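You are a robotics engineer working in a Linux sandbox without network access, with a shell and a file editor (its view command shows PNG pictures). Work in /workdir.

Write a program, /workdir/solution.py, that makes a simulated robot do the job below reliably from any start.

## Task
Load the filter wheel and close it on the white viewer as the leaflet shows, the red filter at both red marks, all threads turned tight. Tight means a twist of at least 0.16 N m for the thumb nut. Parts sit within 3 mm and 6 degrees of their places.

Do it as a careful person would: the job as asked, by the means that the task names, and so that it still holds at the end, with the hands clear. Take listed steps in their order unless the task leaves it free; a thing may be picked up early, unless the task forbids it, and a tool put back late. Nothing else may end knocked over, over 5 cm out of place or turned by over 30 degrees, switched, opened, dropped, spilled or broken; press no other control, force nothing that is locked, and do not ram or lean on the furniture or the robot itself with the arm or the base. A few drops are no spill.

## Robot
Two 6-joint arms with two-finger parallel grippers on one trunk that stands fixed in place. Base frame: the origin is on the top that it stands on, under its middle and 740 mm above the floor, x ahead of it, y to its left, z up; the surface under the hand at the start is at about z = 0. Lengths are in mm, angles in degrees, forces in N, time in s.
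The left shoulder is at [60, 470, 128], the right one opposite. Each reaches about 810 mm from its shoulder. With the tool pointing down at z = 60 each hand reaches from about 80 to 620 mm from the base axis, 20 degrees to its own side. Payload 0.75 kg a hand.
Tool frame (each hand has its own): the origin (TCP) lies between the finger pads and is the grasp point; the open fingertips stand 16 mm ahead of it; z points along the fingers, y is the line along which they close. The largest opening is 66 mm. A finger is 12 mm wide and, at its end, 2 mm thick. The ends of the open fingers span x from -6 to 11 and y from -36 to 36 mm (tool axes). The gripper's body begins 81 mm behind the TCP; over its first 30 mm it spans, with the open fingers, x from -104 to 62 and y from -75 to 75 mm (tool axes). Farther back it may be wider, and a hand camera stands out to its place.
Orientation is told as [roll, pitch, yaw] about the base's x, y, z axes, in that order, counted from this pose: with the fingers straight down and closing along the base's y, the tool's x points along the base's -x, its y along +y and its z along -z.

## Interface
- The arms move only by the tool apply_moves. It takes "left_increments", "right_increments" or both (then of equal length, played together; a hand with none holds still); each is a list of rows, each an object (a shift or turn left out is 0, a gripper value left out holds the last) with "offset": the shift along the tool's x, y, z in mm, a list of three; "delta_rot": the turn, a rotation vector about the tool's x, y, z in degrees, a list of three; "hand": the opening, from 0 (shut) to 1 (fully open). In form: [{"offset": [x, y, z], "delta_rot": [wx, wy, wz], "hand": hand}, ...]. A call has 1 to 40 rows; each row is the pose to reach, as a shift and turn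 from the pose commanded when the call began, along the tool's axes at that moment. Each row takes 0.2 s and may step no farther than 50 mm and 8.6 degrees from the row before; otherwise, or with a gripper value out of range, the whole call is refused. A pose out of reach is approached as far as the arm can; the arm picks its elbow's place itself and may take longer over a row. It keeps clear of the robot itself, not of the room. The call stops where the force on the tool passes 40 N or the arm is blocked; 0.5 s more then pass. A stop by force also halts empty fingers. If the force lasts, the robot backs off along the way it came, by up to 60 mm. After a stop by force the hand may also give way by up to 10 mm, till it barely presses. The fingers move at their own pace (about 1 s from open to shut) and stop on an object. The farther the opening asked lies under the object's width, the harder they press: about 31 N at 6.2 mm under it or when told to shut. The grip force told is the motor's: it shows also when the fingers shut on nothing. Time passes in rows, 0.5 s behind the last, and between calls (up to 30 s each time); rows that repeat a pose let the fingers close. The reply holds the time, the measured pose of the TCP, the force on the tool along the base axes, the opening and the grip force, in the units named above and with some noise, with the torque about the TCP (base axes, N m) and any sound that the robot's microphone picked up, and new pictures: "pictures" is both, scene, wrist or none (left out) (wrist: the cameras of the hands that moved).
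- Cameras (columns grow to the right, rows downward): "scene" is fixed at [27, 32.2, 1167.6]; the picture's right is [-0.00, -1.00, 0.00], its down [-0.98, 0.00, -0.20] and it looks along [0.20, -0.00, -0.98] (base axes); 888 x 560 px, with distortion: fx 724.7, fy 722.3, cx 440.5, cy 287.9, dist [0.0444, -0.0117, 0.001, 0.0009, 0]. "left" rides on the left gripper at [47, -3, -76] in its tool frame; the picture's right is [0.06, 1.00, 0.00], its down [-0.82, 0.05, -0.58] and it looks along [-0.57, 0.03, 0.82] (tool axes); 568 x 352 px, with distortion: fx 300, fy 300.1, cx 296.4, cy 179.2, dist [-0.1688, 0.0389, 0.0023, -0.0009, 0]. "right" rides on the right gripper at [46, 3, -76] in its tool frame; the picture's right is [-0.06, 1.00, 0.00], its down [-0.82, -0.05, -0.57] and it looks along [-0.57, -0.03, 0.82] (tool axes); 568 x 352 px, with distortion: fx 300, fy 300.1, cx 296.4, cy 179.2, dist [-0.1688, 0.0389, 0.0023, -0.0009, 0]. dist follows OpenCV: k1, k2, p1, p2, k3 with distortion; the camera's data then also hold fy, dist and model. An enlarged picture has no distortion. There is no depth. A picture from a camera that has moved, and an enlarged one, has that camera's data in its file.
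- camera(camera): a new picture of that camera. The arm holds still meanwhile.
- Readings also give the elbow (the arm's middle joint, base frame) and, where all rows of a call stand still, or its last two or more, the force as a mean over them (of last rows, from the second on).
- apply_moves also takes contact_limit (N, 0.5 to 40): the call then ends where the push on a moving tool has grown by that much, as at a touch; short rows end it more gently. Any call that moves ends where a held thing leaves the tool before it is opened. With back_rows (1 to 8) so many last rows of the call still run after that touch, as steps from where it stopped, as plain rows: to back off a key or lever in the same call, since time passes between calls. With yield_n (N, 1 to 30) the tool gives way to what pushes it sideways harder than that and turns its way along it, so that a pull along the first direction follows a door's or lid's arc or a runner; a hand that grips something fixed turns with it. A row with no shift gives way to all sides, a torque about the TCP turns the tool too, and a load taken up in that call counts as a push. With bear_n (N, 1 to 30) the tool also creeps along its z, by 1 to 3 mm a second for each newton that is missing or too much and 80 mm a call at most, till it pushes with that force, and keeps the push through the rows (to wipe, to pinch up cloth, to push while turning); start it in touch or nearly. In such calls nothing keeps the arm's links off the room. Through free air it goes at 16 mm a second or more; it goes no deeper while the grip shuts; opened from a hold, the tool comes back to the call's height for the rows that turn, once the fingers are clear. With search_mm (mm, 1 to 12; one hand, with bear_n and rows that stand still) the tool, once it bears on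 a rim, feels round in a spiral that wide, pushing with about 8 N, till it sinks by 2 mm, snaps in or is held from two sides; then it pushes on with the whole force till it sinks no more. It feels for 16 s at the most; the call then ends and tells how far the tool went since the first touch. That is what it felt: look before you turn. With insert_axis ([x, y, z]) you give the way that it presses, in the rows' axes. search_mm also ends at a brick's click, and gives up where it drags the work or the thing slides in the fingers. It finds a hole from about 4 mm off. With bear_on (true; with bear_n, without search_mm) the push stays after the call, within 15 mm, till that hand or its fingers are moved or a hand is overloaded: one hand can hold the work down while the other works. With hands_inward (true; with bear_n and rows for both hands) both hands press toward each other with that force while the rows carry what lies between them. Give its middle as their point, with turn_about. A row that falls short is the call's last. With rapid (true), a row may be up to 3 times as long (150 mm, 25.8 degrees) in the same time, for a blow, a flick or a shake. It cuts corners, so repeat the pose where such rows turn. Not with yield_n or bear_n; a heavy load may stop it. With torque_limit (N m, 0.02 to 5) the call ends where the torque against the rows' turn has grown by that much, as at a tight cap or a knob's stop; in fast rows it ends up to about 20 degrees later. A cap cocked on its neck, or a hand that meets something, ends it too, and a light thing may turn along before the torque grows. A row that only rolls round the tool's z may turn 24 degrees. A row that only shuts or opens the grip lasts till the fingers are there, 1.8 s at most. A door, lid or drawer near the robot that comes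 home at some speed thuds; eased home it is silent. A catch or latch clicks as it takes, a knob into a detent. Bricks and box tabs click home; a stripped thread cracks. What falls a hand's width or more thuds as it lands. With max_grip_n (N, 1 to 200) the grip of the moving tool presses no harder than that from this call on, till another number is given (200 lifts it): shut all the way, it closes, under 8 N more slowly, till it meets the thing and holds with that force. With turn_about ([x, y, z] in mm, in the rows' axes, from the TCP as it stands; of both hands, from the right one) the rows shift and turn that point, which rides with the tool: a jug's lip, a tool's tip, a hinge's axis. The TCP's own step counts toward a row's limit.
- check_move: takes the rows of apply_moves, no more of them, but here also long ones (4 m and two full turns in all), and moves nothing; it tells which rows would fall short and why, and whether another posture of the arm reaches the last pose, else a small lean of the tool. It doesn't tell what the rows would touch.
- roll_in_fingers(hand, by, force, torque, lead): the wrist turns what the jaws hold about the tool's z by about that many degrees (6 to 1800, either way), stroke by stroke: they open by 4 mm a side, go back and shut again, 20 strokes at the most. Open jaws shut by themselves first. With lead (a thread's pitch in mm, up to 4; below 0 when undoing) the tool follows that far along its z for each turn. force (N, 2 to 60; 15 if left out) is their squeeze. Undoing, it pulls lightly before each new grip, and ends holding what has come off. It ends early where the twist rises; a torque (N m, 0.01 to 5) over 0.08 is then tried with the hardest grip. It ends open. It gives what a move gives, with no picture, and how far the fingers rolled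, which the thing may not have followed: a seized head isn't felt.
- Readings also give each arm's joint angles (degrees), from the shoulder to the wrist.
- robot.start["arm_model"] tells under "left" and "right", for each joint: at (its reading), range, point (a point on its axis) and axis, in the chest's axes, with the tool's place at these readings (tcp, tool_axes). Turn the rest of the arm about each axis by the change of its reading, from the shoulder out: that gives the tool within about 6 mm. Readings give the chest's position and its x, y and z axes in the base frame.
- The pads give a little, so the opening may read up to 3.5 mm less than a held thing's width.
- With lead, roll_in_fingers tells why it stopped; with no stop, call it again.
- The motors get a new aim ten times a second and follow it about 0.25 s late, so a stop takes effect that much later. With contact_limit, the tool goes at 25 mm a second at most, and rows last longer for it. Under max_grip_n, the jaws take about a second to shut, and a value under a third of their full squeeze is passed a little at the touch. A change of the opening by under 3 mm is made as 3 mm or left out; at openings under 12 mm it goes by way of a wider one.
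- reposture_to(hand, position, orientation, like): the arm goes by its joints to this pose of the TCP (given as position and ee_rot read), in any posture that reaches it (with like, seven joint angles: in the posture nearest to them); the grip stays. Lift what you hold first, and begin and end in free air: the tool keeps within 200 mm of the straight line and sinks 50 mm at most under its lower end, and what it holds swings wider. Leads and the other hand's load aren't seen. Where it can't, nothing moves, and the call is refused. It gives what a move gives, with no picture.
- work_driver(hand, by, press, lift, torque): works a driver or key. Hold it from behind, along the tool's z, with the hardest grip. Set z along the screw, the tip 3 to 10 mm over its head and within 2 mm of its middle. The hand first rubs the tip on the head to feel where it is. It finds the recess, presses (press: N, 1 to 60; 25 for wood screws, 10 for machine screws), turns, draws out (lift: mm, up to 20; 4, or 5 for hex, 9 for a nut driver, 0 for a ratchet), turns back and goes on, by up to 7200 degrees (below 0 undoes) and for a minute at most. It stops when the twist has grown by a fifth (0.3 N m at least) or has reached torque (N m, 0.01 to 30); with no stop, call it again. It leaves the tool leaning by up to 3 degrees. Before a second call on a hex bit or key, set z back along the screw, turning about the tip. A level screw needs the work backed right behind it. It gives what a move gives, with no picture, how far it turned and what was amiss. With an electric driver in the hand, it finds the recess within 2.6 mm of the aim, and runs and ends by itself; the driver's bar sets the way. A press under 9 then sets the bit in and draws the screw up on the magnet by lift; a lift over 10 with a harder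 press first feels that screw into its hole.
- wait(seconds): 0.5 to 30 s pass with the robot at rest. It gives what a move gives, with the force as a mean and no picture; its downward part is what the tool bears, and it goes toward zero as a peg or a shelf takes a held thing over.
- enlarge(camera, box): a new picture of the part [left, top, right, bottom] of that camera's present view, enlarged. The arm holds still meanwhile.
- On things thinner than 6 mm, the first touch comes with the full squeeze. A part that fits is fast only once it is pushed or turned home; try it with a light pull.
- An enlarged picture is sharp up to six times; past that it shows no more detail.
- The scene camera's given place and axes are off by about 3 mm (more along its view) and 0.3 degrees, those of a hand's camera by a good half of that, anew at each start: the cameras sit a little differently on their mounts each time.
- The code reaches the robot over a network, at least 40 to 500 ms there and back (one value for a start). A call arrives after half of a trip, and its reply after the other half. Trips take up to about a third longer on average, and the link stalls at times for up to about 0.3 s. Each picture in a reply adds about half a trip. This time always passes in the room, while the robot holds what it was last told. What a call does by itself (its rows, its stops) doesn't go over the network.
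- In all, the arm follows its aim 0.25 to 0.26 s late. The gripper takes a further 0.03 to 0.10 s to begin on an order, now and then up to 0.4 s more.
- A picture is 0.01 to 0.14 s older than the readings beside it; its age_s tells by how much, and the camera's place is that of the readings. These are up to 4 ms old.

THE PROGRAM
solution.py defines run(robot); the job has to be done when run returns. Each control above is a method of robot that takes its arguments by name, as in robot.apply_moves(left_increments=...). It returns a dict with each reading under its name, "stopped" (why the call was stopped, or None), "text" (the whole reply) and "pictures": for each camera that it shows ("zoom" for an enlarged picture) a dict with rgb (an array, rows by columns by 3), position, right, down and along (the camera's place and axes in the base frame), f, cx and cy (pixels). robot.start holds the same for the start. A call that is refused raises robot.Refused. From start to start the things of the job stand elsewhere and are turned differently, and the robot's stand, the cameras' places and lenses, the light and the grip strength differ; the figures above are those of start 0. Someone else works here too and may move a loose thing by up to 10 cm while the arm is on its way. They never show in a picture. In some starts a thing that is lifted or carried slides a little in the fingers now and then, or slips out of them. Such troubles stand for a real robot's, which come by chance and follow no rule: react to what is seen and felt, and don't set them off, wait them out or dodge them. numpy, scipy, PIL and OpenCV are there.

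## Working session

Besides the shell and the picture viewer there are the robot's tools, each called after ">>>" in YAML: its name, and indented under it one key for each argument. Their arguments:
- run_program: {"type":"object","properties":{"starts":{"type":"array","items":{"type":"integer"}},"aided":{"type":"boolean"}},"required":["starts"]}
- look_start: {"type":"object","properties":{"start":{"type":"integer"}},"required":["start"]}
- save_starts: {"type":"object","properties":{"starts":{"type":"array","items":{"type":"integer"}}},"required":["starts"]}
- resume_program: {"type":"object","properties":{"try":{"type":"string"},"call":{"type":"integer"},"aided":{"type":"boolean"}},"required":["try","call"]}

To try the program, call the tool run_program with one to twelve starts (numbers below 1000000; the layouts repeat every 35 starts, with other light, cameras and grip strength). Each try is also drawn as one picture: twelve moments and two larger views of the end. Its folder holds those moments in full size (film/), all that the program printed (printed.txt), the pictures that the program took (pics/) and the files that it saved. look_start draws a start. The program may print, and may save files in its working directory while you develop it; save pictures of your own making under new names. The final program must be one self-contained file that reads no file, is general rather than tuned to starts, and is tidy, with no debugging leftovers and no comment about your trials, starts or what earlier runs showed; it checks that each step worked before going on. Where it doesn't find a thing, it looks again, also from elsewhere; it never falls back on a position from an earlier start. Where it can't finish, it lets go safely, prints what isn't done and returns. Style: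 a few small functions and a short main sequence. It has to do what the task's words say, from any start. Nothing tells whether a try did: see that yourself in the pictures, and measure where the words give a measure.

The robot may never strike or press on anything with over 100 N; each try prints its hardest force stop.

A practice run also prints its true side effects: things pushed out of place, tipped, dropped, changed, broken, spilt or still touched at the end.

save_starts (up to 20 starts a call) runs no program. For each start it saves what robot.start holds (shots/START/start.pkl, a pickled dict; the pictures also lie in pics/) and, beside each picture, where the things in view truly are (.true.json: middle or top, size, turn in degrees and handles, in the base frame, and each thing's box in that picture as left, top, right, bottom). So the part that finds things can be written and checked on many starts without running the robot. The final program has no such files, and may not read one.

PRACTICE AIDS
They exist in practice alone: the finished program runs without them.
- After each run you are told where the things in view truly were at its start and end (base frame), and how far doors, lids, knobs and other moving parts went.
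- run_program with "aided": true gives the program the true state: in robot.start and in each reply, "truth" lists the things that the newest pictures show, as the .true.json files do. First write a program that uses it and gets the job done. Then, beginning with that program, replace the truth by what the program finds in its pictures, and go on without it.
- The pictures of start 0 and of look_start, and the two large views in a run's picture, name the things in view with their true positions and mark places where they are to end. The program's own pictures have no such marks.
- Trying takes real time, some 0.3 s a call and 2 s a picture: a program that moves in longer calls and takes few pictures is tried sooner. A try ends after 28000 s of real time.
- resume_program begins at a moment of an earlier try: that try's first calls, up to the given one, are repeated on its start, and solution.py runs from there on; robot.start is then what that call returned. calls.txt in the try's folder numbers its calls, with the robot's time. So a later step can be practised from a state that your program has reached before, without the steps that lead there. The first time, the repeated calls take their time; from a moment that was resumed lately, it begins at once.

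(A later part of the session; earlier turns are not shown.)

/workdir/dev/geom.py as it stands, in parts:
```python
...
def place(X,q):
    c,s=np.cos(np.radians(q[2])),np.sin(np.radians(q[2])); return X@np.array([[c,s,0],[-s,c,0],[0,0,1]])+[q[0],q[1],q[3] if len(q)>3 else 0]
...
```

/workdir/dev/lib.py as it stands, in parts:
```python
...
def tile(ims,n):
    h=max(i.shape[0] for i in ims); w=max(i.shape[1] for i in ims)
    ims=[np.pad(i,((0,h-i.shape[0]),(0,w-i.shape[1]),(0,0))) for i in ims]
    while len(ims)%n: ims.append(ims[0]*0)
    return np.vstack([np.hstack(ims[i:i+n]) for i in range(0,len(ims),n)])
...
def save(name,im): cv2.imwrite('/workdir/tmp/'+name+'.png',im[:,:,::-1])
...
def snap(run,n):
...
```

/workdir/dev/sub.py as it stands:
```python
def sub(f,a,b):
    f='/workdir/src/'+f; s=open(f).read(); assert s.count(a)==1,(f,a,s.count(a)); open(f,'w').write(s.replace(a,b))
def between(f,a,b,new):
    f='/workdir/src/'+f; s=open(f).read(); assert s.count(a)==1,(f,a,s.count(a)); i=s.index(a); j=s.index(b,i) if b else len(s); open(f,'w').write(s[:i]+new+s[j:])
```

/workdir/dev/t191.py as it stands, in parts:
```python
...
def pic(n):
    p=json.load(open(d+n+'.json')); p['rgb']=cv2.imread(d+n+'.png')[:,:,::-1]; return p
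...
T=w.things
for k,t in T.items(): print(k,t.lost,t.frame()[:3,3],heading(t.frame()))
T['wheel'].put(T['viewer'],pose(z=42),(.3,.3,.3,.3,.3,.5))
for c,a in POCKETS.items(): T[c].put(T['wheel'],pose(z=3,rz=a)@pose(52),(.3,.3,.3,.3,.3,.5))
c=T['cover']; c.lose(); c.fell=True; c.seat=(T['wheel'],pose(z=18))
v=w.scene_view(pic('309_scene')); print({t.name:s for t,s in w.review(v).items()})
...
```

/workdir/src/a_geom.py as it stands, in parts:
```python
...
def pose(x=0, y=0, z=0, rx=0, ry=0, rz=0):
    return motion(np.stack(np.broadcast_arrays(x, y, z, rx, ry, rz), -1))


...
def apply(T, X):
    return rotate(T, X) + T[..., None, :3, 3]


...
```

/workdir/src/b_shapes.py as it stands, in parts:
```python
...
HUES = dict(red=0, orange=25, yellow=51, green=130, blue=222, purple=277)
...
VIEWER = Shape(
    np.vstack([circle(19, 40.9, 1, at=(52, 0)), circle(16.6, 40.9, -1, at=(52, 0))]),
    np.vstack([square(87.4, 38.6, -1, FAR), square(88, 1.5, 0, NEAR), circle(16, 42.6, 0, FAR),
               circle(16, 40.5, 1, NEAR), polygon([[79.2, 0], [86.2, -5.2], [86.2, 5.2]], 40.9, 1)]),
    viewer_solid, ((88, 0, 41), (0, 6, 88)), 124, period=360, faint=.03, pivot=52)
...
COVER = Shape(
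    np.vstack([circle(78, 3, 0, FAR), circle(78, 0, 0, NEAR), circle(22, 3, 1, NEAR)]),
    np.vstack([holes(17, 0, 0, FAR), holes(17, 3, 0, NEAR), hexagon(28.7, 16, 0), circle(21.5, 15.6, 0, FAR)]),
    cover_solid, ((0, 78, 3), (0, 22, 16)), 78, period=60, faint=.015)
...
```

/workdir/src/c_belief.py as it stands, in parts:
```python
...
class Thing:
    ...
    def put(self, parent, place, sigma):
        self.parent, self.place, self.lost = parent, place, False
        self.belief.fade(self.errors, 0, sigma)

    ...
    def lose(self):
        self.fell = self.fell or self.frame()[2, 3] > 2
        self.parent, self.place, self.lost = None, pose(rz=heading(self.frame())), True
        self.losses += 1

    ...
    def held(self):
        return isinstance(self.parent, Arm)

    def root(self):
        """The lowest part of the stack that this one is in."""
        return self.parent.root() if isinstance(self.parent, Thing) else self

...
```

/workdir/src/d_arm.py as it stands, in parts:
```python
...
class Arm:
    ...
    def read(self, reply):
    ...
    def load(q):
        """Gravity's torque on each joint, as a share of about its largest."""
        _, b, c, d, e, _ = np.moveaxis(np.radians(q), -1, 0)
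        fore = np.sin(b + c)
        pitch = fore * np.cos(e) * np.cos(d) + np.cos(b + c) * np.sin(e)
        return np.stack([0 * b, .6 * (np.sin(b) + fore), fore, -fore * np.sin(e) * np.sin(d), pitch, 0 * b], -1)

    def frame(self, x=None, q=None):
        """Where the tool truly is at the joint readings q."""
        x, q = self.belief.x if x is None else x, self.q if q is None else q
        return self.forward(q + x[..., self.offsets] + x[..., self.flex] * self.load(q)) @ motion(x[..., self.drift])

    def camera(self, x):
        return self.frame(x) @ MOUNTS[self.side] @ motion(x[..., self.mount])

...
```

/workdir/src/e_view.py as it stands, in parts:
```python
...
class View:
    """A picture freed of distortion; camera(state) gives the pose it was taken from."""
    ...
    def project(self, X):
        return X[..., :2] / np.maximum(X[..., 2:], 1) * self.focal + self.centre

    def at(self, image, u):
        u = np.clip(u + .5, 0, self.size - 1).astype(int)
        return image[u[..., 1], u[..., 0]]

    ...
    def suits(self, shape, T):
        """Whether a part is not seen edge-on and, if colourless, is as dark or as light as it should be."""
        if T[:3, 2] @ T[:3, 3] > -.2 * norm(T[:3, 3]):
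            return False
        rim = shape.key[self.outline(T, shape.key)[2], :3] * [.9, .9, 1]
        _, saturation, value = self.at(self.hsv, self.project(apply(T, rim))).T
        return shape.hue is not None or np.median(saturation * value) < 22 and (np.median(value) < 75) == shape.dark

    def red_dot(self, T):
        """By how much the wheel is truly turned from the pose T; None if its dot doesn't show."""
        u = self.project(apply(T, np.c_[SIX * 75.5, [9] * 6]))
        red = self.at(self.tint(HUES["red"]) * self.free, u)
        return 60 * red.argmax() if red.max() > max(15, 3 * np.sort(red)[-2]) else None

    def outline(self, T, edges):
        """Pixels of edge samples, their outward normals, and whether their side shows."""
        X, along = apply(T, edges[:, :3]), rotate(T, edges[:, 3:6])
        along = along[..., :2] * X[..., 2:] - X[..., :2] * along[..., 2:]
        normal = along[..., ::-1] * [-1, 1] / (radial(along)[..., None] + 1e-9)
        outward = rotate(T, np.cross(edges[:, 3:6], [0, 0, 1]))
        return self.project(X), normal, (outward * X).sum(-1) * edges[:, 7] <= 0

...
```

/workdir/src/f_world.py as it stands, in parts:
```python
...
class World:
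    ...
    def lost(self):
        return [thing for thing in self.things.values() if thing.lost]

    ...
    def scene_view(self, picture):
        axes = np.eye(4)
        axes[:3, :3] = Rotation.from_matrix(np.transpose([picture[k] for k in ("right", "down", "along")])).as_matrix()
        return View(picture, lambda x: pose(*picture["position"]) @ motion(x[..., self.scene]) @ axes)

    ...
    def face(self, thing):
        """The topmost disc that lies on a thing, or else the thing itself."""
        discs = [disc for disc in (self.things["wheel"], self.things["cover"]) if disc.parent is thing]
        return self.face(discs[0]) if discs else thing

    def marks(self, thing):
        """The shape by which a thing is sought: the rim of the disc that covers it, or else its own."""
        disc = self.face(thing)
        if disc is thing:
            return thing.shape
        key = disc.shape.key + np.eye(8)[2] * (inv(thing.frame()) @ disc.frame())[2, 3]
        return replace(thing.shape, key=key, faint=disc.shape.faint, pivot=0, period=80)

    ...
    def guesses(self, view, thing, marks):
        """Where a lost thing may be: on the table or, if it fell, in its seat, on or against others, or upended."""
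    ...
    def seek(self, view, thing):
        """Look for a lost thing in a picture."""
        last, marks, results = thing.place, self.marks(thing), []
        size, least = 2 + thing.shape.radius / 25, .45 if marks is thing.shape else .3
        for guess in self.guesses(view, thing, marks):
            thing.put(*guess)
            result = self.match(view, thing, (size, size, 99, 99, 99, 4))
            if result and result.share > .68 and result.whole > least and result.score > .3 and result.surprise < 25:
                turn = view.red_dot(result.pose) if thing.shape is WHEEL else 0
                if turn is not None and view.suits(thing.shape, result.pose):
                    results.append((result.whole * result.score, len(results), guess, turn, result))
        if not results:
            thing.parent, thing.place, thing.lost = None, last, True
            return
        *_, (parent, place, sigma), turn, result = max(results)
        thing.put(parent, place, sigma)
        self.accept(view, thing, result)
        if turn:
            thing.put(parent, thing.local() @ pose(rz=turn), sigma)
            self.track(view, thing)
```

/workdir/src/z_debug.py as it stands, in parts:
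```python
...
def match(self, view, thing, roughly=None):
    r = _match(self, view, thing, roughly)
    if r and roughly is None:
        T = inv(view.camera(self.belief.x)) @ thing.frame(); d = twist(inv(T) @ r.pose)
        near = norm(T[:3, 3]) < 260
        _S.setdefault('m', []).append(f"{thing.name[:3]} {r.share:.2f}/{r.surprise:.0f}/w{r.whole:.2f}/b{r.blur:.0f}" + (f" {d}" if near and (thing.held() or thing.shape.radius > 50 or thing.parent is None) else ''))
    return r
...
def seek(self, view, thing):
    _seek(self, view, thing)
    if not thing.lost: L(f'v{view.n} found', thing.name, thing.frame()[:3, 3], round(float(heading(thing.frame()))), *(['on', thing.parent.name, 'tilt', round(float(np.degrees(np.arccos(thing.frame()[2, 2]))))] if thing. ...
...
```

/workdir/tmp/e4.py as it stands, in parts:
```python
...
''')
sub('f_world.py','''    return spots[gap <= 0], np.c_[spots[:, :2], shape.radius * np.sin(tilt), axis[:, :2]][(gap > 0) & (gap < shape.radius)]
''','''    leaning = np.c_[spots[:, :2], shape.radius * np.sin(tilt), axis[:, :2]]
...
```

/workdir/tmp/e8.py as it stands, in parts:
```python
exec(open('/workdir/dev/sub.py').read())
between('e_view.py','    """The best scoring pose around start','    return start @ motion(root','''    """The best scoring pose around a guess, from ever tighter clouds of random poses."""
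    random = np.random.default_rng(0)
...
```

```bash
cd /workdir && ls runs | grep -E "^04[347]" | tr '\n' ' '; ls runs/047_start168/*.pkl | wc -l; nproc; cat > dev/t15.py <<'E'
exec(open('/workdir/dev/lib.py').read())
from multiprocessing import Pool
def val(v,shape,T):
    rim = shape.key[v.outline(T, shape.key)[2], :3] * [.9, .9, 1]
    u=v.project(apply(T,rim)); f=v.at(v.free,u)
    if f.mean()<.4: return None
    h=v.at(v.hsv,u)
    return np.median(h[:,2]),np.median(h[f,2]),np.median(h[:,1]*h[:,2]),f.mean()
def one(run):
    out=[]
    N=len(glob.glob(f'/workdir/runs/{run}/v*.pkl'))
    for n in range(2,N+1):
        w,v=snap(run,n); T=w.things; eye=inv(v.camera(w.belief.x)); side=pickle.load(open(f'/workdir/runs/{run}/v{n:03d}.pkl','rb'))[1]
        cam='hand' if side else 'scene'
        cases=[]
        for k in ('cover','wheel','nut'):
            t=T[k]
            if t.root().lost or t.held(): continue
            if w.face(t) is not t: continue
            cases.append((k+'@'+(t.parent.name if t.parent else 'table'),t.shape,eye@t.frame()))
        wh=T['wheel']
        if wh.parent is T['viewer'] and not wh.root().lost and T['cover'].parent is not wh and sum(T[c].parent is wh for c in HUES)>=4 and not T['cover'].held():
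            cases.append(('FAKE',COVER,eye@wh.frame()@pose(z=18)))
        for name,shape,P in cases:
            if P[2,3]<50 or P[:3, 2] @ P[:3, 3] > -.2 * norm(P[:3, 3]): continue
            r=val(v,shape,P)
            if r: out.append((run,n,cam,name,norm(P[:3,3]),*r))
    return out
if __name__=='__main__':
    runs=[r.split('/')[-1] for p in ('043','044','047') for r in sorted(glob.glob(f'/workdir/runs/{p}_start*')) if glob.glob(r+'/v*.pkl')]
    with Pool() as p: R=sum(p.map(one,runs,1),[])
    pickle.dump(R,open('/workdir/tmp/vals.pkl','wb'))
    for cam in ('scene','hand'):
        for name in sorted({r[3] for r in R}):
            a=np.array([r[4:] for r in R if r[2]==cam and r[3]==name])
            if len(a): print(cam,name,len(a),'all',np.percentile(a[:,1],[0,1,5,50,95,99,100]).round(),'free',np.percentile(a[:,2],[0,1,5,50,95,99,100]).round())
E
time OMP_NUM_THREADS=1 python3 dev/t15.py
```

```text
043_start144 043_start145 043_start146 043_start147 043_start148 043_start149 043_start150 043_start151 043_start152 043_start153 043_start154 043_start155 044_start156 044_start157 044_start158 044_start159 044_start160 044_start161 044_start162 044_start163 044_start164 044_start165 044_start166 044_start167 047_start168 047_start169 047_start170 047_start171 047_start172 047_start173 047_start174 047_start175 047_start176 047_start177 047_start178 047_start179 123
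2
scene FAKE 6 all [ 85.  85.  88. 101. 111. 112. 112.] free [ 85.  85.  88. 101. 111. 112. 112.]
scene cover@table 241 all [ 93.  97. 101. 120. 160. 177. 213.] free [ 41.  95. 101. 121. 162. 178. 213.]
scene cover@wheel 1 all [203. 203. 203. 203. 203. 203. 203.] free [203. 203. 203. 203. 203. 203. 203.]
scene nut@table 193 all [ 29.  30.  34.  46.  90. 111. 122.] free [ 29.  30.  34.  46.  90. 111. 122.]
scene wheel@table 166 all [33. 36. 38. 47. 58. 65. 70.] free [33. 36. 38. 47. 58. 65. 70.]
scene wheel@viewer 12 all [52. 52. 53. 58. 88. 88. 88.] free [52. 52. 53. 58. 88. 88. 88.]
hand FAKE 392 all [ 26.  30.  33.  46.  72.  98. 148.] free [ 36.  43.  49.  77. 147. 161. 168.]
hand cover@table 612 all [ 28.  35.  65. 108. 144. 153. 238.] free [ 67.  80.  92. 114. 150. 165. 254.]
hand cover@wheel 564 all [ 79.  92. 101. 119. 138. 151. 179.] free [106. 111. 114. 130. 150. 175. 197.]
hand nut@table 723 all [ 15.  22.  28.  46.  93. 159. 218.] free [ 15.  21.  28.  46. 101. 165. 218.]
hand nut@viewer 303 all [11. 12. 15. 30. 36. 41. 48.] free [11. 12. 15. 30. 36. 41. 48.]
hand wheel@table 142 all [ 29.  30.  33.  41.  58.  84. 174.] free [ 28.  30.  32.  41.  59. 148. 167.]
hand wheel@viewer 1171 all [ 19.  25.  28.  41.  87. 107. 114.] free [ 18.  27.  31.  46. 112. 126. 138.]
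real	4m31.048s
user	8m9.860s
sys	0m12.897s
```

```bash
cd /workdir && cat > dev/t16.py <<'E'
exec(open('/workdir/dev/lib.py').read())
from multiprocessing import Pool
SC=(.4,.65,.9,1.25,1.5,2)
def val(v,shape,T):
    rim = shape.key[v.outline(T, shape.key)[2], :3]
    out={}
    for s in SC:
        u=v.project(apply(T,rim*[s,s,1])); out[s]=(v.at(v.hsv,u).astype(np.float16),v.at(v.free,u))
    return out if out[.9][1].mean()>.4 else None
def one(run):
    out=[]
    N=len(glob.glob(f'/workdir/runs/{run}/v*.pkl'))
    for n in range(2,N+1):
        w,v=snap(run,n); T=w.things; eye=inv(v.camera(w.belief.x)); side=pickle.load(open(f'/workdir/runs/{run}/v{n:03d}.pkl','rb'))[1]
        cam='hand' if side else 'scene'
        cases=[]
        for k in ('cover','wheel','nut'):
            t=T[k]
            if t.root().lost or t.held() or w.face(t) is not t: continue
            cases.append((k+'@'+(t.parent.name if t.parent else 'table'),t.shape,eye@t.frame(),t))
        wh=T['wheel']; vw=T['viewer']
        if wh.parent is vw and not wh.root().lost and T['cover'].parent is not wh and sum(T[c].parent is wh for c in HUES)>=4 and not T['cover'].held():
            cases.append(('FAKE',COVER,eye@wh.frame()@pose(z=18),None)); cases.append(('FAKE12',COVER,eye@wh.frame()@pose(z=12),None))
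        if not vw.lost and wh.parent is None and not wh.lost: cases.append(('FAKEtable',COVER,eye@wh.frame()@pose(z=3),None))
        for name,shape,P,t in cases:
            if P[2,3]<50 or P[:3, 2] @ P[:3, 3] > -.2 * norm(P[:3, 3]): continue
            r=val(v,shape,P)
            if not r: continue
            q=None
            if t is not None:
                m=w.match(v,t)
                if not m or m.share<.68 or m.whole<.45: continue
                r=val(v,shape,m.pose)
                if not r: continue
            out.append((run,n,cam,name,norm(P[:3,3]),r))
    return out
if __name__=='__main__':
    runs=[r.split('/')[-1] for p in ('043','044','047') for r in sorted(glob.glob(f'/workdir/runs/{p}_start*')) if glob.glob(r+'/v*.pkl')]
    with Pool() as p: R=sum(p.map(one,runs,1),[])
    pickle.dump(R,open('/workdir/tmp/vals2.pkl','wb'))
E
time OMP_NUM_THREADS=1 timeout 570 python3 dev/t16.py
```

```text
real	7m21.031s
user	13m58.145s
sys	0m11.770s
```

```bash
cd /workdir && cat > dev/t17.py <<'E'
import pickle,numpy as np
np.set_printoptions(precision=2,suppress=True,linewidth=170)
R=pickle.load(open('/workdir/tmp/vals2.pkl','rb'))
def med(r,scales,q=50,free=True):
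    v=np.concatenate([r[s][0][r[s][1] if free else slice(None),2] for s in scales]).astype(float)
    return np.percentile(v,q) if len(v)>3 else np.nan
S={'abs .4 .65':lambda r:med(r,(.4,.65)),'abs .4 .9':lambda r:med(r,(.4,.9)),
   'rel (.4,.9)/1.5':lambda r:med(r,(.4,.9))/med(r,(1.5,)),
   'rel (.4,.9)/(1.25,1.5,2)':lambda r:med(r,(.4,.9))/med(r,(1.25,1.5,2)),
   'rel (.4,.65,.9)/(1.5,2)':lambda r:med(r,(.4,.65,.9))/med(r,(1.5,2)),
   'rel (.4,.9)/(1.5,2)q75':lambda r:med(r,(.4,.9))/med(r,(1.5,2),75),
}
for k,f in S.items():
    print('==',k)
    for cam in ('scene','hand'):
        for name in sorted({r[3] for r in R}):
            a=np.array([f(r[5]) for r in R if r[2]==cam and r[3]==name])
            if len(a): print(f'{cam:6}{name:14}{len(a):5}',np.nanpercentile(a,[0,1,5,50,95,99,100]),np.isnan(a).sum())
E
python3 dev/t17.py
```

```text
== abs .4 .65
scene FAKE              6 [ 83.75  83.83  84.17 102.45 114.64 117.33 118.  ] 0
scene FAKE12            6 [ 82.19  82.35  83.02 103.09 115.43 118.21 118.91] 0
scene FAKEtable       109 [ 34.34  35.    37.88  48.25  77.87 109.94 112.28] 0
scene cover@table     218 [ 97.88 105.76 110.68 128.34 165.67 181.86 221.62] 0
scene cover@wheel       1 [198.75 198.75 198.75 198.75 198.75 198.75 198.75] 0
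scene nut@table       161 [26.21 29.95 32.06 40.5  53.31 57.18 62.12] 0
scene wheel@table     135 [36.94 38.57 40.56 48.97 59.61 68.12 69.38] 0
scene wheel@viewer      4 [57.98 58.08 58.45 62.72 76.48 78.2  78.62] 0
hand  FAKE            392 [19.81 23.11 25.48 37.09 55.12 75.37 92.84] 0
hand  FAKE12          454 [14.72 17.04 20.9  31.91 46.47 63.31 97.62] 0
hand  FAKEtable       139 [ 24.3   27.69  29.85  40.7   59.66  68.71 192.12] 0
hand  cover@table     463 [ 69.69  81.62  94.21 116.47 144.24 152.56 208.12] 0
hand  cover@wheel     283 [ 25.73  29.5   75.17 104.62 142.66 152.8  224.38] 0
hand  nut@table       522 [14.52 21.67 25.71 33.39 45.53 58.95 77.62] 0
hand  nut@viewer      303 [16.23 16.61 19.41 26.6  33.18 34.69 42.11] 0
hand  wheel@table     125 [30.56 30.98 33.01 43.47 58.59 66.04 70.  ] 0
hand  wheel@viewer     69 [28.31 31.05 35.51 42.56 55.37 59.28 61.  ] 0
== abs .4 .9
scene FAKE              6 [ 85.53  86.22  88.96 101.03 112.59 115.17 115.81] 0
scene FAKE12            6 [ 86.19  86.2   86.25  99.98 111.8  114.43 115.09] 0
scene FAKEtable       109 [ 33.58  35.64  37.04  47.14  76.01 108.09 110.66] 0
scene cover@table     218 [ 94.   101.49 105.58 123.94 160.75 178.72 217.69] 0
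scene cover@wheel       1 [204.56 204.56 204.56 204.56 204.56 204.56 204.56] 0
scene nut@table       161 [19.84 21.97 22.73 40.48 60.41 70.06 74.06] 0
scene wheel@table     135 [31.61 35.04 38.38 46.44 56.38 62.35 66.16] 0
scene wheel@viewer      4 [55.2  55.3  55.69 60.23 67.95 68.79 69.  ] 0
hand  FAKE            392 [ 23.86  27.4   30.43  45.4   82.6   99.67 121.75] 0
hand  FAKE12          454 [17.34 19.99 23.9  37.09 57.06 68.32 98.31] 0
hand  FAKEtable       139 [ 22.77  24.65  26.95  37.62  57.17 117.55 186.  ] 0
hand  cover@table     463 [ 66.62  81.45  91.91 112.69 143.97 160.65 227.5 ] 0
hand  cover@wheel     283 [ 51.73  94.8  104.1  125.59 157.66 183.11 225.62] 0
hand  nut@table       522 [18.08 21.47 24.04 33.68 49.33 63.43 75.53] 0
hand  nut@viewer      303 [13.07 15.6  17.11 27.65 34.59 38.38 46.36] 0
hand  wheel@table     125 [27.95 28.23 30.27 39.5  54.91 63.32 67.31] 0
hand  wheel@viewer     69 [28.8  31.25 33.16 38.38 48.78 50.74 52.5 ] 0
== rel (.4,.9)/1.5
scene FAKE              6 [0.6  0.62 0.7  1.01 1.02 1.02 1.02] 0
scene FAKE12            6 [0.65 0.67 0.74 1.   1.01 1.01 1.01] 0
scene FAKEtable       109 [0.22 0.23 0.24 0.3  0.6  0.62 0.63] 0
scene cover@table     218 [0.65 0.67 0.69 0.79 0.92 0.99 1.08] 0
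scene cover@wheel       1 [1.21 1.21 1.21 1.21 1.21 1.21 1.21] 0
scene nut@table       161 [0.14 0.15 0.16 0.26 0.33 0.34 0.38] 0
scene wheel@table     135 [0.22 0.22 0.25 0.3  0.35 0.36 0.61] 0
scene wheel@viewer      4 [0.32 0.32 0.32 0.33 0.35 0.35 0.35] 0
hand  FAKE            392 [0.19 0.2  0.23 0.31 0.57 0.74 0.92] 0
hand  FAKE12          454 [0.16 0.18 0.19 0.26 0.4  0.48 0.63] 0
hand  FAKEtable       139 [0.13 0.14 0.16 0.26 0.37 0.69 0.9 ] 0
hand  cover@table     463 [0.53 0.6  0.63 0.74 0.97 1.04 1.72] 0
hand  cover@wheel     283 [0.37 0.63 0.68 0.84 1.02 1.17 1.46] 0
hand  nut@table       522 [0.14 0.16 0.17 0.25 0.36 0.43 0.93] 0
hand  nut@viewer      303 [0.09 0.13 0.14 0.23 0.3  0.32 0.35] 0
hand  wheel@table     125 [0.17 0.17 0.19 0.26 0.35 0.37 0.37] 0
hand  wheel@viewer     69 [0.21 0.21 0.22 0.26 0.32 0.33 0.33] 0
== rel (.4,.9)/(1.25,1.5,2)
scene FAKE              6 [0.69 0.71 0.76 1.   1.01 1.01 1.01] 0
scene FAKE12            6 [0.69 0.71 0.77 1.   1.01 1.01 1.01] 0
scene FAKEtable       109 [0.23 0.23 0.24 0.31 0.59 0.62 0.64] 0
scene cover@table     218 [0.65 0.68 0.69 0.79 0.95 1.   1.08] 0
scene cover@wheel       1 [1.11 1.11 1.11 1.11 1.11 1.11 1.11] 0
scene nut@table       161 [0.14 0.15 0.16 0.26 0.33 0.35 0.36] 0
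scene wheel@table     135 [0.22 0.22 0.25 0.3  0.35 0.36 0.46] 0
scene wheel@viewer      4 [0.31 0.31 0.31 0.32 0.34 0.35 0.35] 0
hand  FAKE            392 [0.18 0.21 0.23 0.31 0.56 0.72 0.86] 0
hand  FAKE12          454 [0.16 0.17 0.18 0.25 0.38 0.47 0.64] 0
hand  FAKEtable       139 [0.13 0.14 0.17 0.26 0.37 0.78 0.93] 0
hand  cover@table     463 [0.54 0.6  0.64 0.74 0.96 1.03 1.74] 0
hand  cover@wheel     283 [0.38 0.64 0.7  0.84 1.03 1.17 1.46] 0
hand  nut@table       522 [0.14 0.16 0.17 0.25 0.35 0.43 0.93] 0
hand  nut@viewer      303 [0.11 0.14 0.16 0.26 0.33 0.35 0.36] 0
hand  wheel@table     125 [0.17 0.18 0.19 0.25 0.35 0.36 0.37] 0
hand  wheel@viewer     69 [0.21 0.21 0.22 0.25 0.32 0.33 0.33] 0
== rel (.4,.65,.9)/(1.5,2)
scene FAKE              6 [0.74 0.75 0.79 1.   1.01 1.01 1.01] 0
scene FAKE12            6 [0.79 0.79 0.83 1.01 1.01 1.01 1.01] 0
scene FAKEtable       109 [0.24 0.24 0.25 0.32 0.61 0.64 0.66] 0
scene cover@table     218 [0.66 0.7  0.71 0.82 0.96 1.05 1.08] 0
scene cover@wheel       1 [1.09 1.09 1.09 1.09 1.09 1.09 1.09] 0
scene nut@table       161 [0.21 0.21 0.23 0.28 0.33 0.34 0.37] 0
scene wheel@table     135 [0.24 0.25 0.26 0.31 0.37 0.39 0.6 ] 0
scene wheel@viewer      4 [0.32 0.32 0.32 0.33 0.35 0.35 0.35] 0
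hand  FAKE            392 [0.19 0.21 0.23 0.29 0.59 0.78 1.  ] 0
hand  FAKE12          454 [0.14 0.17 0.19 0.25 0.41 0.55 0.7 ] 0
hand  FAKEtable       139 [0.14 0.17 0.18 0.27 0.38 0.42 0.96] 0
hand  cover@table     463 [0.59 0.62 0.67 0.77 0.98 1.08 1.53] 0
hand  cover@wheel     283 [0.3  0.42 0.64 0.79 0.94 1.03 1.42] 0
hand  nut@table       522 [0.17 0.2  0.21 0.26 0.34 0.42 0.97] 0
hand  nut@viewer      303 [0.13 0.15 0.16 0.24 0.31 0.34 0.34] 0
hand  wheel@table     125 [0.18 0.2  0.21 0.27 0.36 0.39 0.4 ] 0
hand  wheel@viewer     69 [0.23 0.23 0.24 0.27 0.33 0.35 0.35] 0
== rel (.4,.9)/(1.5,2)q75
scene FAKE              6 [0.48 0.48 0.49 0.71 0.72 0.72 0.72] 0
scene FAKE12            6 [0.44 0.44 0.45 0.72 0.73 0.73 0.73] 0
scene FAKEtable       109 [0.21 0.22 0.23 0.29 0.46 0.55 0.6 ] 0
scene cover@table     218 [0.62 0.63 0.66 0.75 0.87 0.98 1.06] 0
scene cover@wheel       1 [1.04 1.04 1.04 1.04 1.04 1.04 1.04] 0
scene nut@table       161 [0.12 0.14 0.16 0.25 0.32 0.33 0.34] 0
scene wheel@table     135 [0.2  0.21 0.22 0.28 0.32 0.33 0.33] 0
scene wheel@viewer      4 [0.3  0.3  0.3  0.3  0.33 0.33 0.33] 0
hand  FAKE            392 [0.16 0.18 0.21 0.28 0.52 0.63 0.79] 0
hand  FAKE12          454 [0.13 0.14 0.17 0.23 0.35 0.44 0.63] 0
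hand  FAKEtable       139 [0.12 0.13 0.15 0.23 0.34 0.67 0.87] 0
hand  cover@table     463 [0.5  0.57 0.6  0.7  0.9  0.95 1.38] 0
hand  cover@wheel     283 [0.3  0.56 0.62 0.78 0.99 1.14 1.37] 0
hand  nut@table       522 [0.11 0.14 0.16 0.23 0.32 0.37 0.41] 0
hand  nut@viewer      303 [0.08 0.1  0.11 0.15 0.2  0.23 0.26] 0
hand  wheel@table     125 [0.16 0.16 0.18 0.24 0.32 0.35 0.36] 0
hand  wheel@viewer     69 [0.19 0.19 0.2  0.23 0.29 0.31 0.32] 0
```

```bash
cd /workdir && cat > dev/t191b.py <<'E'
exec(open('/workdir/dev/t191.py').read().split("c=T['cover']")[0].replace("for k,t in T.items(): print","for k,t in {}.items(): print"))
import copy
x,P=w.belief.x.copy(),w.belief.P.copy(); vw=T['viewer']; home=vw.place.copy()
for n in '338_scene 339_zoom 340_zoom 341_zoom 342_zoom 343_zoom 344_zoom 351_scene 352_zoom 353_zoom 354_zoom 355_zoom 356_zoom 357_zoom'.split():
    w.belief.x,w.belief.P=x.copy(),P.copy(); vw.place=home; vw.lost=False; vw.lose()
    v=w.scene_view(pic(n)); m=w.marks(vw); size=2+124/25; out=[]
    for g in w.guesses(v,vw,m):
        vw.put(*g); r=w.match(v,vw,(size,size,99,99,99,4))
        if r and r.share>.6:
            rim = VIEWER.key[v.outline(r.pose, VIEWER.key)[2], :3] * [.9, .9, 1]
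            h = v.at(v.hsv, v.project(apply(r.pose, rim)))
            out.append(f"{(v.camera(w.belief.x)@r.pose)[:2,3].round()} sh {r.share:.2f} wh {r.whole:.2f} sc {r.score:.2f} su {r.surprise:.0f} {v.suits(VIEWER,r.pose)} val {np.median(h[:,2]):.0f} sat {np.median(h[:,1]*h[:,2]):.0f}")
    vw.lose(); w.seek(v,vw); print(n,not vw.lost,out)
E
python3 dev/t191b.py; grep -l "found viewer" runs/0[34]*/log.txt | while read f; do c=$(grep -c "found viewer" $f); [ $c -gt 1 ] && echo $f $(grep "found viewer" $f | awk '{print $1,$3}'); done
```

```text
338_scene False ['[327.  87.] sh 0.85 wh 0.55 sc 0.33 su 0 False val 79 sat 55', '[327.  87.] sh 0.85 wh 0.54 sc 0.33 su 0 False val 79 sat 55', '[327.  87.] sh 0.79 wh 0.49 sc 0.35 su 2 False val 80 sat 58']
339_zoom False []
340_zoom False ['[327.  86.] sh 0.70 wh 0.45 sc 0.45 su 0 False val 42 sat 28', '[327.  86.] sh 0.64 wh 0.40 sc 0.43 su 0 False val 42 sat 27']
341_zoom False ['[328.  83.] sh 0.80 wh 0.42 sc 0.49 su 0 False val 45 sat 20']
342_zoom False ['[327.  86.] sh 0.83 wh 0.35 sc 0.51 su 0 False val 38 sat 28', '[327.  86.] sh 0.83 wh 0.35 sc 0.50 su 0 False val 38 sat 28']
343_zoom False ['[327.  86.] sh 0.70 wh 0.44 sc 0.47 su 0 False val 39 sat 28', '[327.  83.] sh 0.66 wh 0.41 sc 0.44 su 0 False val 39 sat 15']
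344_zoom False ['[327.  83.] sh 0.81 wh 0.37 sc 0.48 su 0 False val 43 sat 17']
351_scene False ['[328.  85.] sh 0.82 wh 0.53 sc 0.29 su 0 False val 76 sat 49']
352_zoom False []
353_zoom False ['[327.  83.] sh 0.74 wh 0.47 sc 0.41 su 0 False val 45 sat 20', '[327.  85.] sh 0.62 wh 0.39 sc 0.41 su 1 False val 46 sat 28']
354_zoom False ['[328.  83.] sh 0.83 wh 0.43 sc 0.47 su 0 False val 44 sat 20']
355_zoom False ['[327.  86.] sh 0.77 wh 0.32 sc 0.43 su 0 False val 36 sat 27', '[327.  86.] sh 0.77 wh 0.32 sc 0.43 su 0 False val 36 sat 27']
356_zoom False ['[327.  83.] sh 0.79 wh 0.50 sc 0.47 su 0 False val 38 sat 17', '[327.  83.] sh 0.73 wh 0.45 sc 0.44 su 0 False val 38 sat 17']
357_zoom False ['[327.  83.] sh 0.82 wh 0.38 sc 0.45 su 0 False val 44 sat 18']
runs/033_start107/log.txt 7 v2 122 v39 157 v51 326 v140
runs/034_start101/log.txt 6 v3 48 v11
runs/035_start120/log.txt 6 v3 57 v15
runs/041_start137/log.txt 7 v2 60 v11
runs/043_start147/log.txt 5 v2 58 v13 61 v14
runs/043_start155/log.txt 50 v19 108 v39
runs/044_start163/log.txt 52 v19 77 v20
runs/047_start171/log.txt 6 v1 34 v2
```

```bash
cd /workdir && cat > dev/t18.py <<'E'
import pickle,numpy as np
R=pickle.load(open('/workdir/tmp/vals2.pkl','rb'))
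def cat(r,sc): return np.concatenate([r[s][0] for s in sc]).astype(float)
def old(r): h=cat(r,(.9,)); return np.median(h[:,1]*h[:,2])<22, np.median(h[:,2])<75
def new(k,q=75,sc=(.4,.9)):
    def f(r):
        h=cat(r,sc); return np.median(h[:,1]*h[:,2])<22, np.median(h[:,2])<max(75,k*np.percentile(cat(r,(1.5,2))[:,2],q))
    return f
rules=dict(old=old,n45=new(.45),n50=new(.5),n55=new(.55),m50=new(.5,50))
print(' '*26,*[f'{k:>7}' for k in rules])
for cam in ('scene','hand'):
    for name in sorted({r[3] for r in R}):
        rs=[r[5] for r in R if r[2]==cam and r[3]==name]; dark=name[:3] in ('nut','whe')
        print(f'{cam:6}{name:14}{len(rs):5}',*[f'{np.mean([a and b==dark for a,b in map(f,rs)]):7.3f}' for f in rules.values()])
E
python3 dev/t18.py; cat dev/t9.py; cat dev/sub.py
```

```text
                               old     n45     n50     n55     m50
scene FAKE              6   1.000   1.000   0.833   0.667   1.000
scene FAKE12            6   1.000   0.833   0.667   0.667   1.000
scene FAKEtable       109   0.000   0.055   0.055   0.046   0.055
scene cover@table     218   1.000   1.000   1.000   1.000   1.000
scene cover@wheel       1   1.000   1.000   1.000   1.000   1.000
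scene nut@table       161   0.913   1.000   1.000   1.000   1.000
scene nut@viewer        0     nan     nan     nan     nan     nan
scene wheel@table     135   1.000   1.000   1.000   1.000   1.000
scene wheel@viewer      4   1.000   1.000   1.000   1.000   1.000
hand  FAKE            392   0.041   0.005   0.005   0.003   0.005
hand  FAKE12          454   0.007   0.000   0.000   0.000   0.000
hand  FAKEtable       139   0.007   0.014   0.014   0.000   0.014
hand  cover@table     463   0.991   0.994   0.991   0.989   0.994
hand  cover@wheel     283   1.000   0.961   0.958   0.905   0.961
hand  nut@table       522   0.990   1.000   1.000   1.000   1.000
hand  nut@viewer      303   1.000   1.000   1.000   1.000   1.000
hand  wheel@table     125   1.000   1.000   1.000   1.000   1.000
hand  wheel@viewer     69   1.000   1.000   1.000   1.000   1.000
exec(open('/workdir/dev/lib.py').read())
sys.path.insert(0,'dev'); import common
tl=lambda w: f"{w.arm.side[0]}{np.degrees(np.arccos(np.clip(-w.grip[2,2],-1,1))):.0f}:{w.cost:.0f}"
hs=[float(a) for a in sys.argv[1:]]; C={h:[] for h in hs}
for s in range(35):
    d,t=common.load(s); w=World(d); T=w.things
    for h in hs:
        for c in HUES: HANDLING[c].height=h
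        for n,th in T.items():
            if NAMES[n] in t: th.put(None,truepose(n,t),ANYWHERE)
        for n in 'wheel blue yellow red purple green orange'.split():
            th=T[n]; seat=pose(z=42) if n=='wheel' else pose(z=45,rz=POCKETS[n])@pose(52); S=T['viewer'].frame()@seat
            if not th.lost and n!='wheel':
                way=plan(w,th,th.frame(),S,30); C[h].append((way.cost,np.degrees(np.arccos(np.clip(-way.grip[2,2],-1,1)))))
            th.put(T['viewer'],seat,ANYWHERE)
for h in hs:
    a=np.array(C[h]); print(h,len(a),'cost pct',np.percentile(a[:,0].clip(0,999),[25,50,75,90,97]),'>25:',(a[:,0]>25).sum(),'tilt mean',a[:,1].mean())
def sub(f,a,b):
    f='/workdir/src/'+f; s=open(f).read(); assert s.count(a)==1,(f,a,s.count(a)); open(f,'w').write(s.replace(a,b))
def between(f,a,b,new):
    f='/workdir/src/'+f; s=open(f).read(); assert s.count(a)==1,(f,a,s.count(a)); i=s.index(a); j=s.index(b,i) if b else len(s); open(f,'w').write(s[:i]+new+s[j:])
numpy/_core/fromnumeric.py:3860: RuntimeWarning: Mean of empty slice.
  return _methods._mean(a, axis=axis, dtype=dtype,
numpy/_core/_methods.py:144: RuntimeWarning: invalid value encountered in scalar divide
  ret = ret.dtype.type(ret / rcount)
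```

```bash
cd /workdir && cat > dev/t19.py <<'E'
exec(open('/workdir/dev/lib.py').read())
exec(open('/workdir/dev/t18.py').read().split("rules=")[0])
f=new(.5); ims=[]
for r in R:
    if r[3] in ('FAKE','FAKEtable') and (r[2]=='scene' and r[3]=='FAKE' or f(r[5])==(True,False)):
        w,v=snap(r[0],r[1]); eye=inv(v.camera(w.belief.x)); P=eye@w.things['wheel'].frame()
        u=v.project(P[:3,3]); s=v.focal[0]/P[2,3]*170
        im=cv2.getRectSubPix(v.rgb.astype(np.uint8),(int(2*s),int(2*s)),tuple(map(float,u))); im=cv2.resize(im,(200,200))
        cv2.putText(im,f'{r[0][9:]} v{r[1]} {r[3]} {f(r[5])==(True,False)}',(2,12),0,.4,(255,0,0),1); ims.append(im)
save('a',tile(ims,6))
E
python3 dev/t19.py
```

```text
(no output)
```

View /workdir/tmp/a.png

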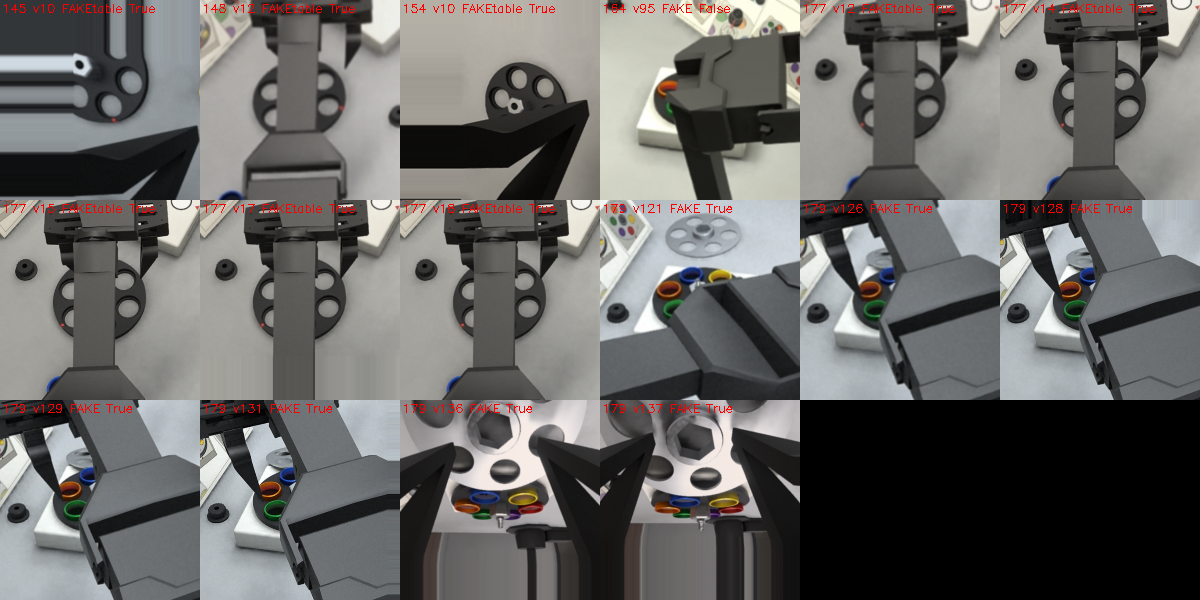

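```bash
cd /workdir && python3 - <<'E'
exec(open('dev/sub.py').read())
between('e_view.py','''        rim = shape.key[self.outline(T, shape.key)[2], :3] * [.9, .9, 1]''','''    def red_dot''','''        rim = shape.key[self.outline(T, shape.key)[2], :3]
        inside, around = (self.at(self.hsv, self.project(apply(T, np.vstack([rim * [k, k, 1] for k in scales])))).T
                          for scales in ((.4, .9), (1.5, 2)))
        dark = np.median(inside[2]) < max(75, np.percentile(around[2], 75) / 2)
        return shape.hue is not None or np.median(inside[1] * inside[2]) < 22 and dark == shape.dark

''')
sub('f_world.py','key=key, faint=disc.shape.faint, pivot=0, period=80)','key=key, faint=disc.shape.faint, dark=disc.shape.dark, pivot=0, period=80)')
sub('f_world.py','view.suits(thing.shape, result.pose)','view.suits(marks, result.pose)')
E
python3 dev/t191.py | tail -22; sed -i 's/v.suits(VIEWER,r.pose)/v.suits(m,r.pose)/' dev/t191b.py; python3 dev/t191b.py | cut -c1-200; ls dev; ls shots | wc -l
```

```text
{'wheel': True, 'leaflet': None, 'yellow': None, 'red': None, 'blue': None, 'purple': None, 'orange': None, 'green': None, 'nut': None, 'viewer': True}
None [ 366.07 -139.75    0.05] share 0.97 whole 0.97 score 0.46 sur 0 True [209.16 220.59 242.37]
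None [ 281.87 -334.15   -0.  ] share 0.46 whole 0.47 score 0.33 sur 0 True [ 63.91 122.53 143.86]
None [196.53 620.32  -0.01] share 0.52 whole 0.52 score 0.36 sur 0 False [52.53 72.   98.47]
None [184.15 618.99   0.01] share 0.50 whole 0.50 score 0.36 sur 1 False [ 50.21  67.88 100.11]
viewer [329.92  86.11  42.63] share 0.85 whole 0.17 score 0.80 sur 1 False [70.08 74.46 88.73]
viewer [328.64  84.66  42.47] share 0.91 whole 0.17 score 0.80 sur 1 False [64.89 73.77 90.63]
viewer [328.18  83.45  44.13] share 0.85 whole 0.16 score 0.71 sur 2 False [65.55 73.43 87.65]
None [447.78 178.27  12.58] share 0.13 whole 0.06 score 0.04 sur 8 False [230.32 233.32 234.93]
None [434.34 -10.1   31.88] share 0.32 whole 0.31 score 0.17 sur 1 True [206.51 234.97 246.21]
None [427.14  59.28  18.36] share 0.55 whole 0.33 score 0.44 sur 11 False [219.55 232.21 265.73]
None [499.87  37.89  31.41] share 0.75 whole 0.53 score 0.56 sur 15 False [205.34 221.72 237.83]
wheel [326.01  81.98  54.6 ] share 0.75 whole 0.69 score 0.71 sur 5 False [70.55 76.08 94.58]
wheel [325.79  81.46  50.13] share 0.84 whole 0.49 score 0.76 sur 1 False [69.75 74.45 89.81]
wheel [325.31  81.13  50.7 ] share 0.73 whole 0.57 score 0.58 sur 1 False [69.58 74.3  90.61]
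wheel [325.21  80.96  50.93] share 0.65 whole 0.56 score 0.58 sur 2 False [69.45 74.22 90.62]
wheel [324.42  79.98  52.47] share 0.68 whole 0.58 score 0.60 sur 2 False [69.57 74.22 90.01]
None [329.79   6.01  44.09] share 0.46 whole 0.38 score 0.29 sur 2 True [ 80.62 187.17 254.84]
None [440.71 -18.89  24.3 ] share 0.33 whole 0.34 score 0.18 sur 0 True [203.78 236.25 247.63]
None [316.02  -2.64  40.68] share 0.45 whole 0.37 score 0.28 sur 2 True [ 99.43 198.69 256.55]
None [251.94  29.52  35.46] share 0.40 whole 0.37 score 0.29 sur 1 True [148.03 211.65 262.65]
None [ 366.01 -139.77    0.01]
338_scene False ['[327.  87.] sh 0.83 wh 0.53 sc 0.33 su 0 False val 79 sat 55', '[328.  78.] sh 0.66 wh 0.42 sc 0.31 su 0 True val 77 sat 19', '[348.  89.] sh 0.64 wh 0.40 sc 0.37 su 1 True val 70 sa
339_zoom False []
340_zoom True ['[327.  86.] sh 0.74 wh 0.45 sc 0.47 su 0 True val 42 sat 28', '[327.  86.] sh 0.72 wh 0.43 sc 0.46 su 0 True val 42 sat 28', '[327.  86.] sh 0.70 wh 0.45 sc 0.45 su 0 True val 42 sat 2
341_zoom True ['[328.  83.] sh 0.81 wh 0.42 sc 0.49 su 0 True val 44 sat 20']
342_zoom True ['[327.  86.] sh 0.83 wh 0.35 sc 0.51 su 0 True val 38 sat 28']
343_zoom True ['[328.  83.] sh 0.77 wh 0.49 sc 0.47 su 0 True val 39 sat 15']
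344_zoom True ['[328.  83.] sh 0.82 wh 0.38 sc 0.49 su 0 True val 43 sat 16']
351_scene True ['[328.  87.] sh 0.70 wh 0.45 sc 0.32 su 0 True val 79 sat 63']
352_zoom False []
353_zoom True ['[328.  83.] sh 0.78 wh 0.47 sc 0.43 su 0 True val 45 sat 19', '[328.  83.] sh 0.74 wh 0.47 sc 0.42 su 0 True val 45 sat 19', '[327.  86.] sh 0.69 wh 0.42 sc 0.44 su 0 True val 46 sat 2
354_zoom True ['[328.  83.] sh 0.82 wh 0.43 sc 0.47 su 0 True val 45 sat 20']
355_zoom True ['[327.  86.] sh 0.77 wh 0.32 sc 0.43 su 0 True val 36 sat 27']
356_zoom True ['[328.  83.] sh 0.79 wh 0.50 sc 0.47 su 0 True val 38 sat 17']
357_zoom True ['[328.  83.] sh 0.82 wh 0.38 sc 0.45 su 0 True val 44 sat 18']
an1.py
an10.py
an11.py
an12.py
an13.py
an14.py
an15.py
an16.py
an17.py
an18.py
an19.py
an2.py
an20.py
an21.py
an22.py
an23.py
an24.py
an25.py
an3.py
an30.py
an31.py
an32.py
an33.py
an34.py
an4.py
an40.py
an5.py
an6.py
an7.py
an8.py
an9.py
b2.sh
base.py
brief.sh
common.py
crop.py
drops.sh
geom.py
geom2.py
k1.py
kin0.py
lib.py
m191.py
mkdrop.sh
mkres.py
sub.py
sv.py
sv2.py
t1.py
t10.py
t11.py
t12.py
t13.py
t14.py
t15.py
t16.py
t17.py
t18.py
t19.py
t191.py
t191b.py
t2.py
t3.py
t4.py
t5.py
t6.py
t7.py
t8.py
t9.py
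tail_drop.py
v1.py
v2.py
v3.py
v4.py
vis0.py
35
```

```bash
cd /workdir && cat > dev/t20.py <<'E'
exec(open('/workdir/dev/lib.py').read())
from multiprocessing import Pool
import collections
new=View.suits
def old(self, shape, T):
    if T[:3, 2] @ T[:3, 3] > -.2 * norm(T[:3, 3]): return False
    rim = shape.key[self.outline(T, shape.key)[2], :3] * [.9, .9, 1]
    _, saturation, value = self.at(self.hsv, self.project(apply(T, rim))).T
    return shape.hue is not None or np.median(saturation * value) < 22 and (np.median(value) < 75) == shape.dark
def one(run):
    out=[]; n=1
    while True:
        n+=1; w,v=snap(run,n)
        if not w.lost(): break
    last=n; true={k:t.frame()[:2,3] for k,t in w.things.items()}
    for n in range(1,min(last,20)+1):
        for k in ('leaflet','viewer','wheel','cover','nut'):
            w,v=snap(run,n); t=w.things[k]
            if not t.lost: t.lose(); t.fell=False
            def spy(self,shape,T):
                out.append((run,n,k,bool(old(self,shape,T)),bool(new(self,shape,T)),bool(norm((self.camera(w.belief.x)@T)[:2,3]-true[k])<25))); return False
            View.suits=spy; w.seek(v,t)
    return out
if __name__=='__main__':
    runs=[r.split('/')[-1] for p in ('043','044','047') for r in sorted(glob.glob(f'/workdir/runs/{p}_start*'))]
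    with Pool() as p: R=sum(p.map(one,runs,1),[])
    pickle.dump(R,open('/workdir/tmp/reg.pkl','wb'))
    for k,c in sorted(collections.Counter(r[2:] for r in set(R)).items()): print(k[0],'true' if k[3] else 'FALSE','old',k[1],'new',k[2],c)
    print([r for r in sorted(set(R)) if r[3]!=r[4]])
E
time OMP_NUM_THREADS=1 python3 dev/t20.py
```

```text
Still running in the background as job /tmp/bash_jobs.1000/d7e1885b63d1 (pid 17711).
```

```bash
cd /workdir && wc -l runs/049_start1*/calls.txt; tail -1 runs/049_start190/calls.txt; cat runs/049_start190/printed.txt; ls runs/049_start190/pics | grep png | tr '\n' ' '; grep -h "STOPPED" runs/04[347]*/log.txt | grep -v -i torque | cut -c1-200 | head
```

```text
   425 runs/049_start180/calls.txt
   376 runs/049_start181/calls.txt
   515 runs/049_start182/calls.txt
   389 runs/049_start183/calls.txt
   373 runs/049_start184/calls.txt
   419 runs/049_start185/calls.txt
   382 runs/049_start186/calls.txt
   449 runs/049_start187/calls.txt
   404 runs/049_start188/calls.txt
   461 runs/049_start189/calls.txt
   456 runs/049_start190/calls.txt
   448 runs/049_start191/calls.txt
  5097 total
456 731.1 s apply_moves
000_left.png 000_right.png 000_scene.png 003_scene.png 004_zoom.png 006_zoom.png 007_zoom.png 009_zoom.png 010_zoom.png 012_zoom.png 013_left.png 015_right.png 017_left.png 018_right.png 021_scene.png 022_zoom.png 023_zoom.png 025_zoom.png 026_zoom.png 027_zoom.png 029_zoom.png 030_left.png 034_left.png 036_left.png 039_left.png 042_left.png 044_left.png 048_left.png 052_left.png 054_left.png 058_left.png 064_left.png 069_left.png 071_left.png 073_left.png 075_left.png 078_left.png 082_left.png 085_left.png 088_left.png 091_left.png 095_left.png 097_left.png 100_left.png 104_left.png 106_left.png 109_left.png 113_left.png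 118_left.png 121_left.png 125_left.png 128_left.png 131_left.png 133_left.png 136_left.png 144_left.png 147_left.png 150_left.png 152_left.png 155_left.png 159_left.png 161_left.png 163_left.png 167_left.png 172_left.png 175_right.png 178_right.png 181_right.png 184_right.png 187_right.png 189_right.png 191_right.png 196_right.png 200_right.png 202_right.png 206_right.png 209_right.png 216_right.png 219_right.png 222_right.png 224_right.png 228_right.png 230_right.png 233_right.png 237_right.png 241_right.png 244_right.png 246_right.png 248_right.png 252_right.png 258_right.png 262_right.png 264_right.png 267_right.png 270_right.png 274_right.png 277_right.png 279_right.png 281_right.png 285_right.png 287_right.png 292_right.png 295_left.png 298_left.png 303_left.png 306_left.png 308_left.png 310_left.png 314_left.png 318_right.png 321_right.png 323_right.png 326_right.png 329_right.png 331_right.png 333_right.png 337_right.png 342_right.png 344_right.png 348_right.png 352_left.png 355_left.png 357_left.png 360_left.png 368_left.png 370_left.png 373_left.png 376_left.png 380_left.png 383_left.png 385_left.png 387_left.png 398_left.png 400_left.png 403_left.png 405_left.png 408_left.png 411_left.png 414_left.png 416_left.png 421_left.png 431_left.png 440_left.png 449_left.png 460_left.png 472_left.png 484_left.png 499_left.png 100 c39    STOPPED stopped in row 1 (left hand): the held thing left the tool; the commanded pose is now the measured one
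577 c369    STOPPED stopped in row 7 (left hand): the held thing left the tool; the commanded pose is now the measured one
324 c204     STOPPED stopped in row 8 (right hand): the held thing left the tool; the commanded pose is now the measured one
610 c337    STOPPED stopped in row 7 (left hand): the held thing left the tool; the commanded pose is now the measured one
318 c227    STOPPED stopped in row 5 (right hand): the held thing left the tool; the commanded pose is now the measured one
379 c292      STOPPED stopped in row 12 (left hand): the held thing left the tool; the commanded pose is now the measured one
276 c157    STOPPED stopped in row 6 (right hand): the held thing left the tool; the commanded pose is now the measured one
570 c334     STOPPED stopped in row 2 (left hand): the held thing left the tool; the commanded pose is now the measured one
121 c39    STOPPED stopped in row 6 (left hand): the held thing left the tool; the commanded pose is now the measured one
596 c327    STOPPED stopped in row 6 (right hand): the held thing left the tool; the commanded pose is now the measured one
```

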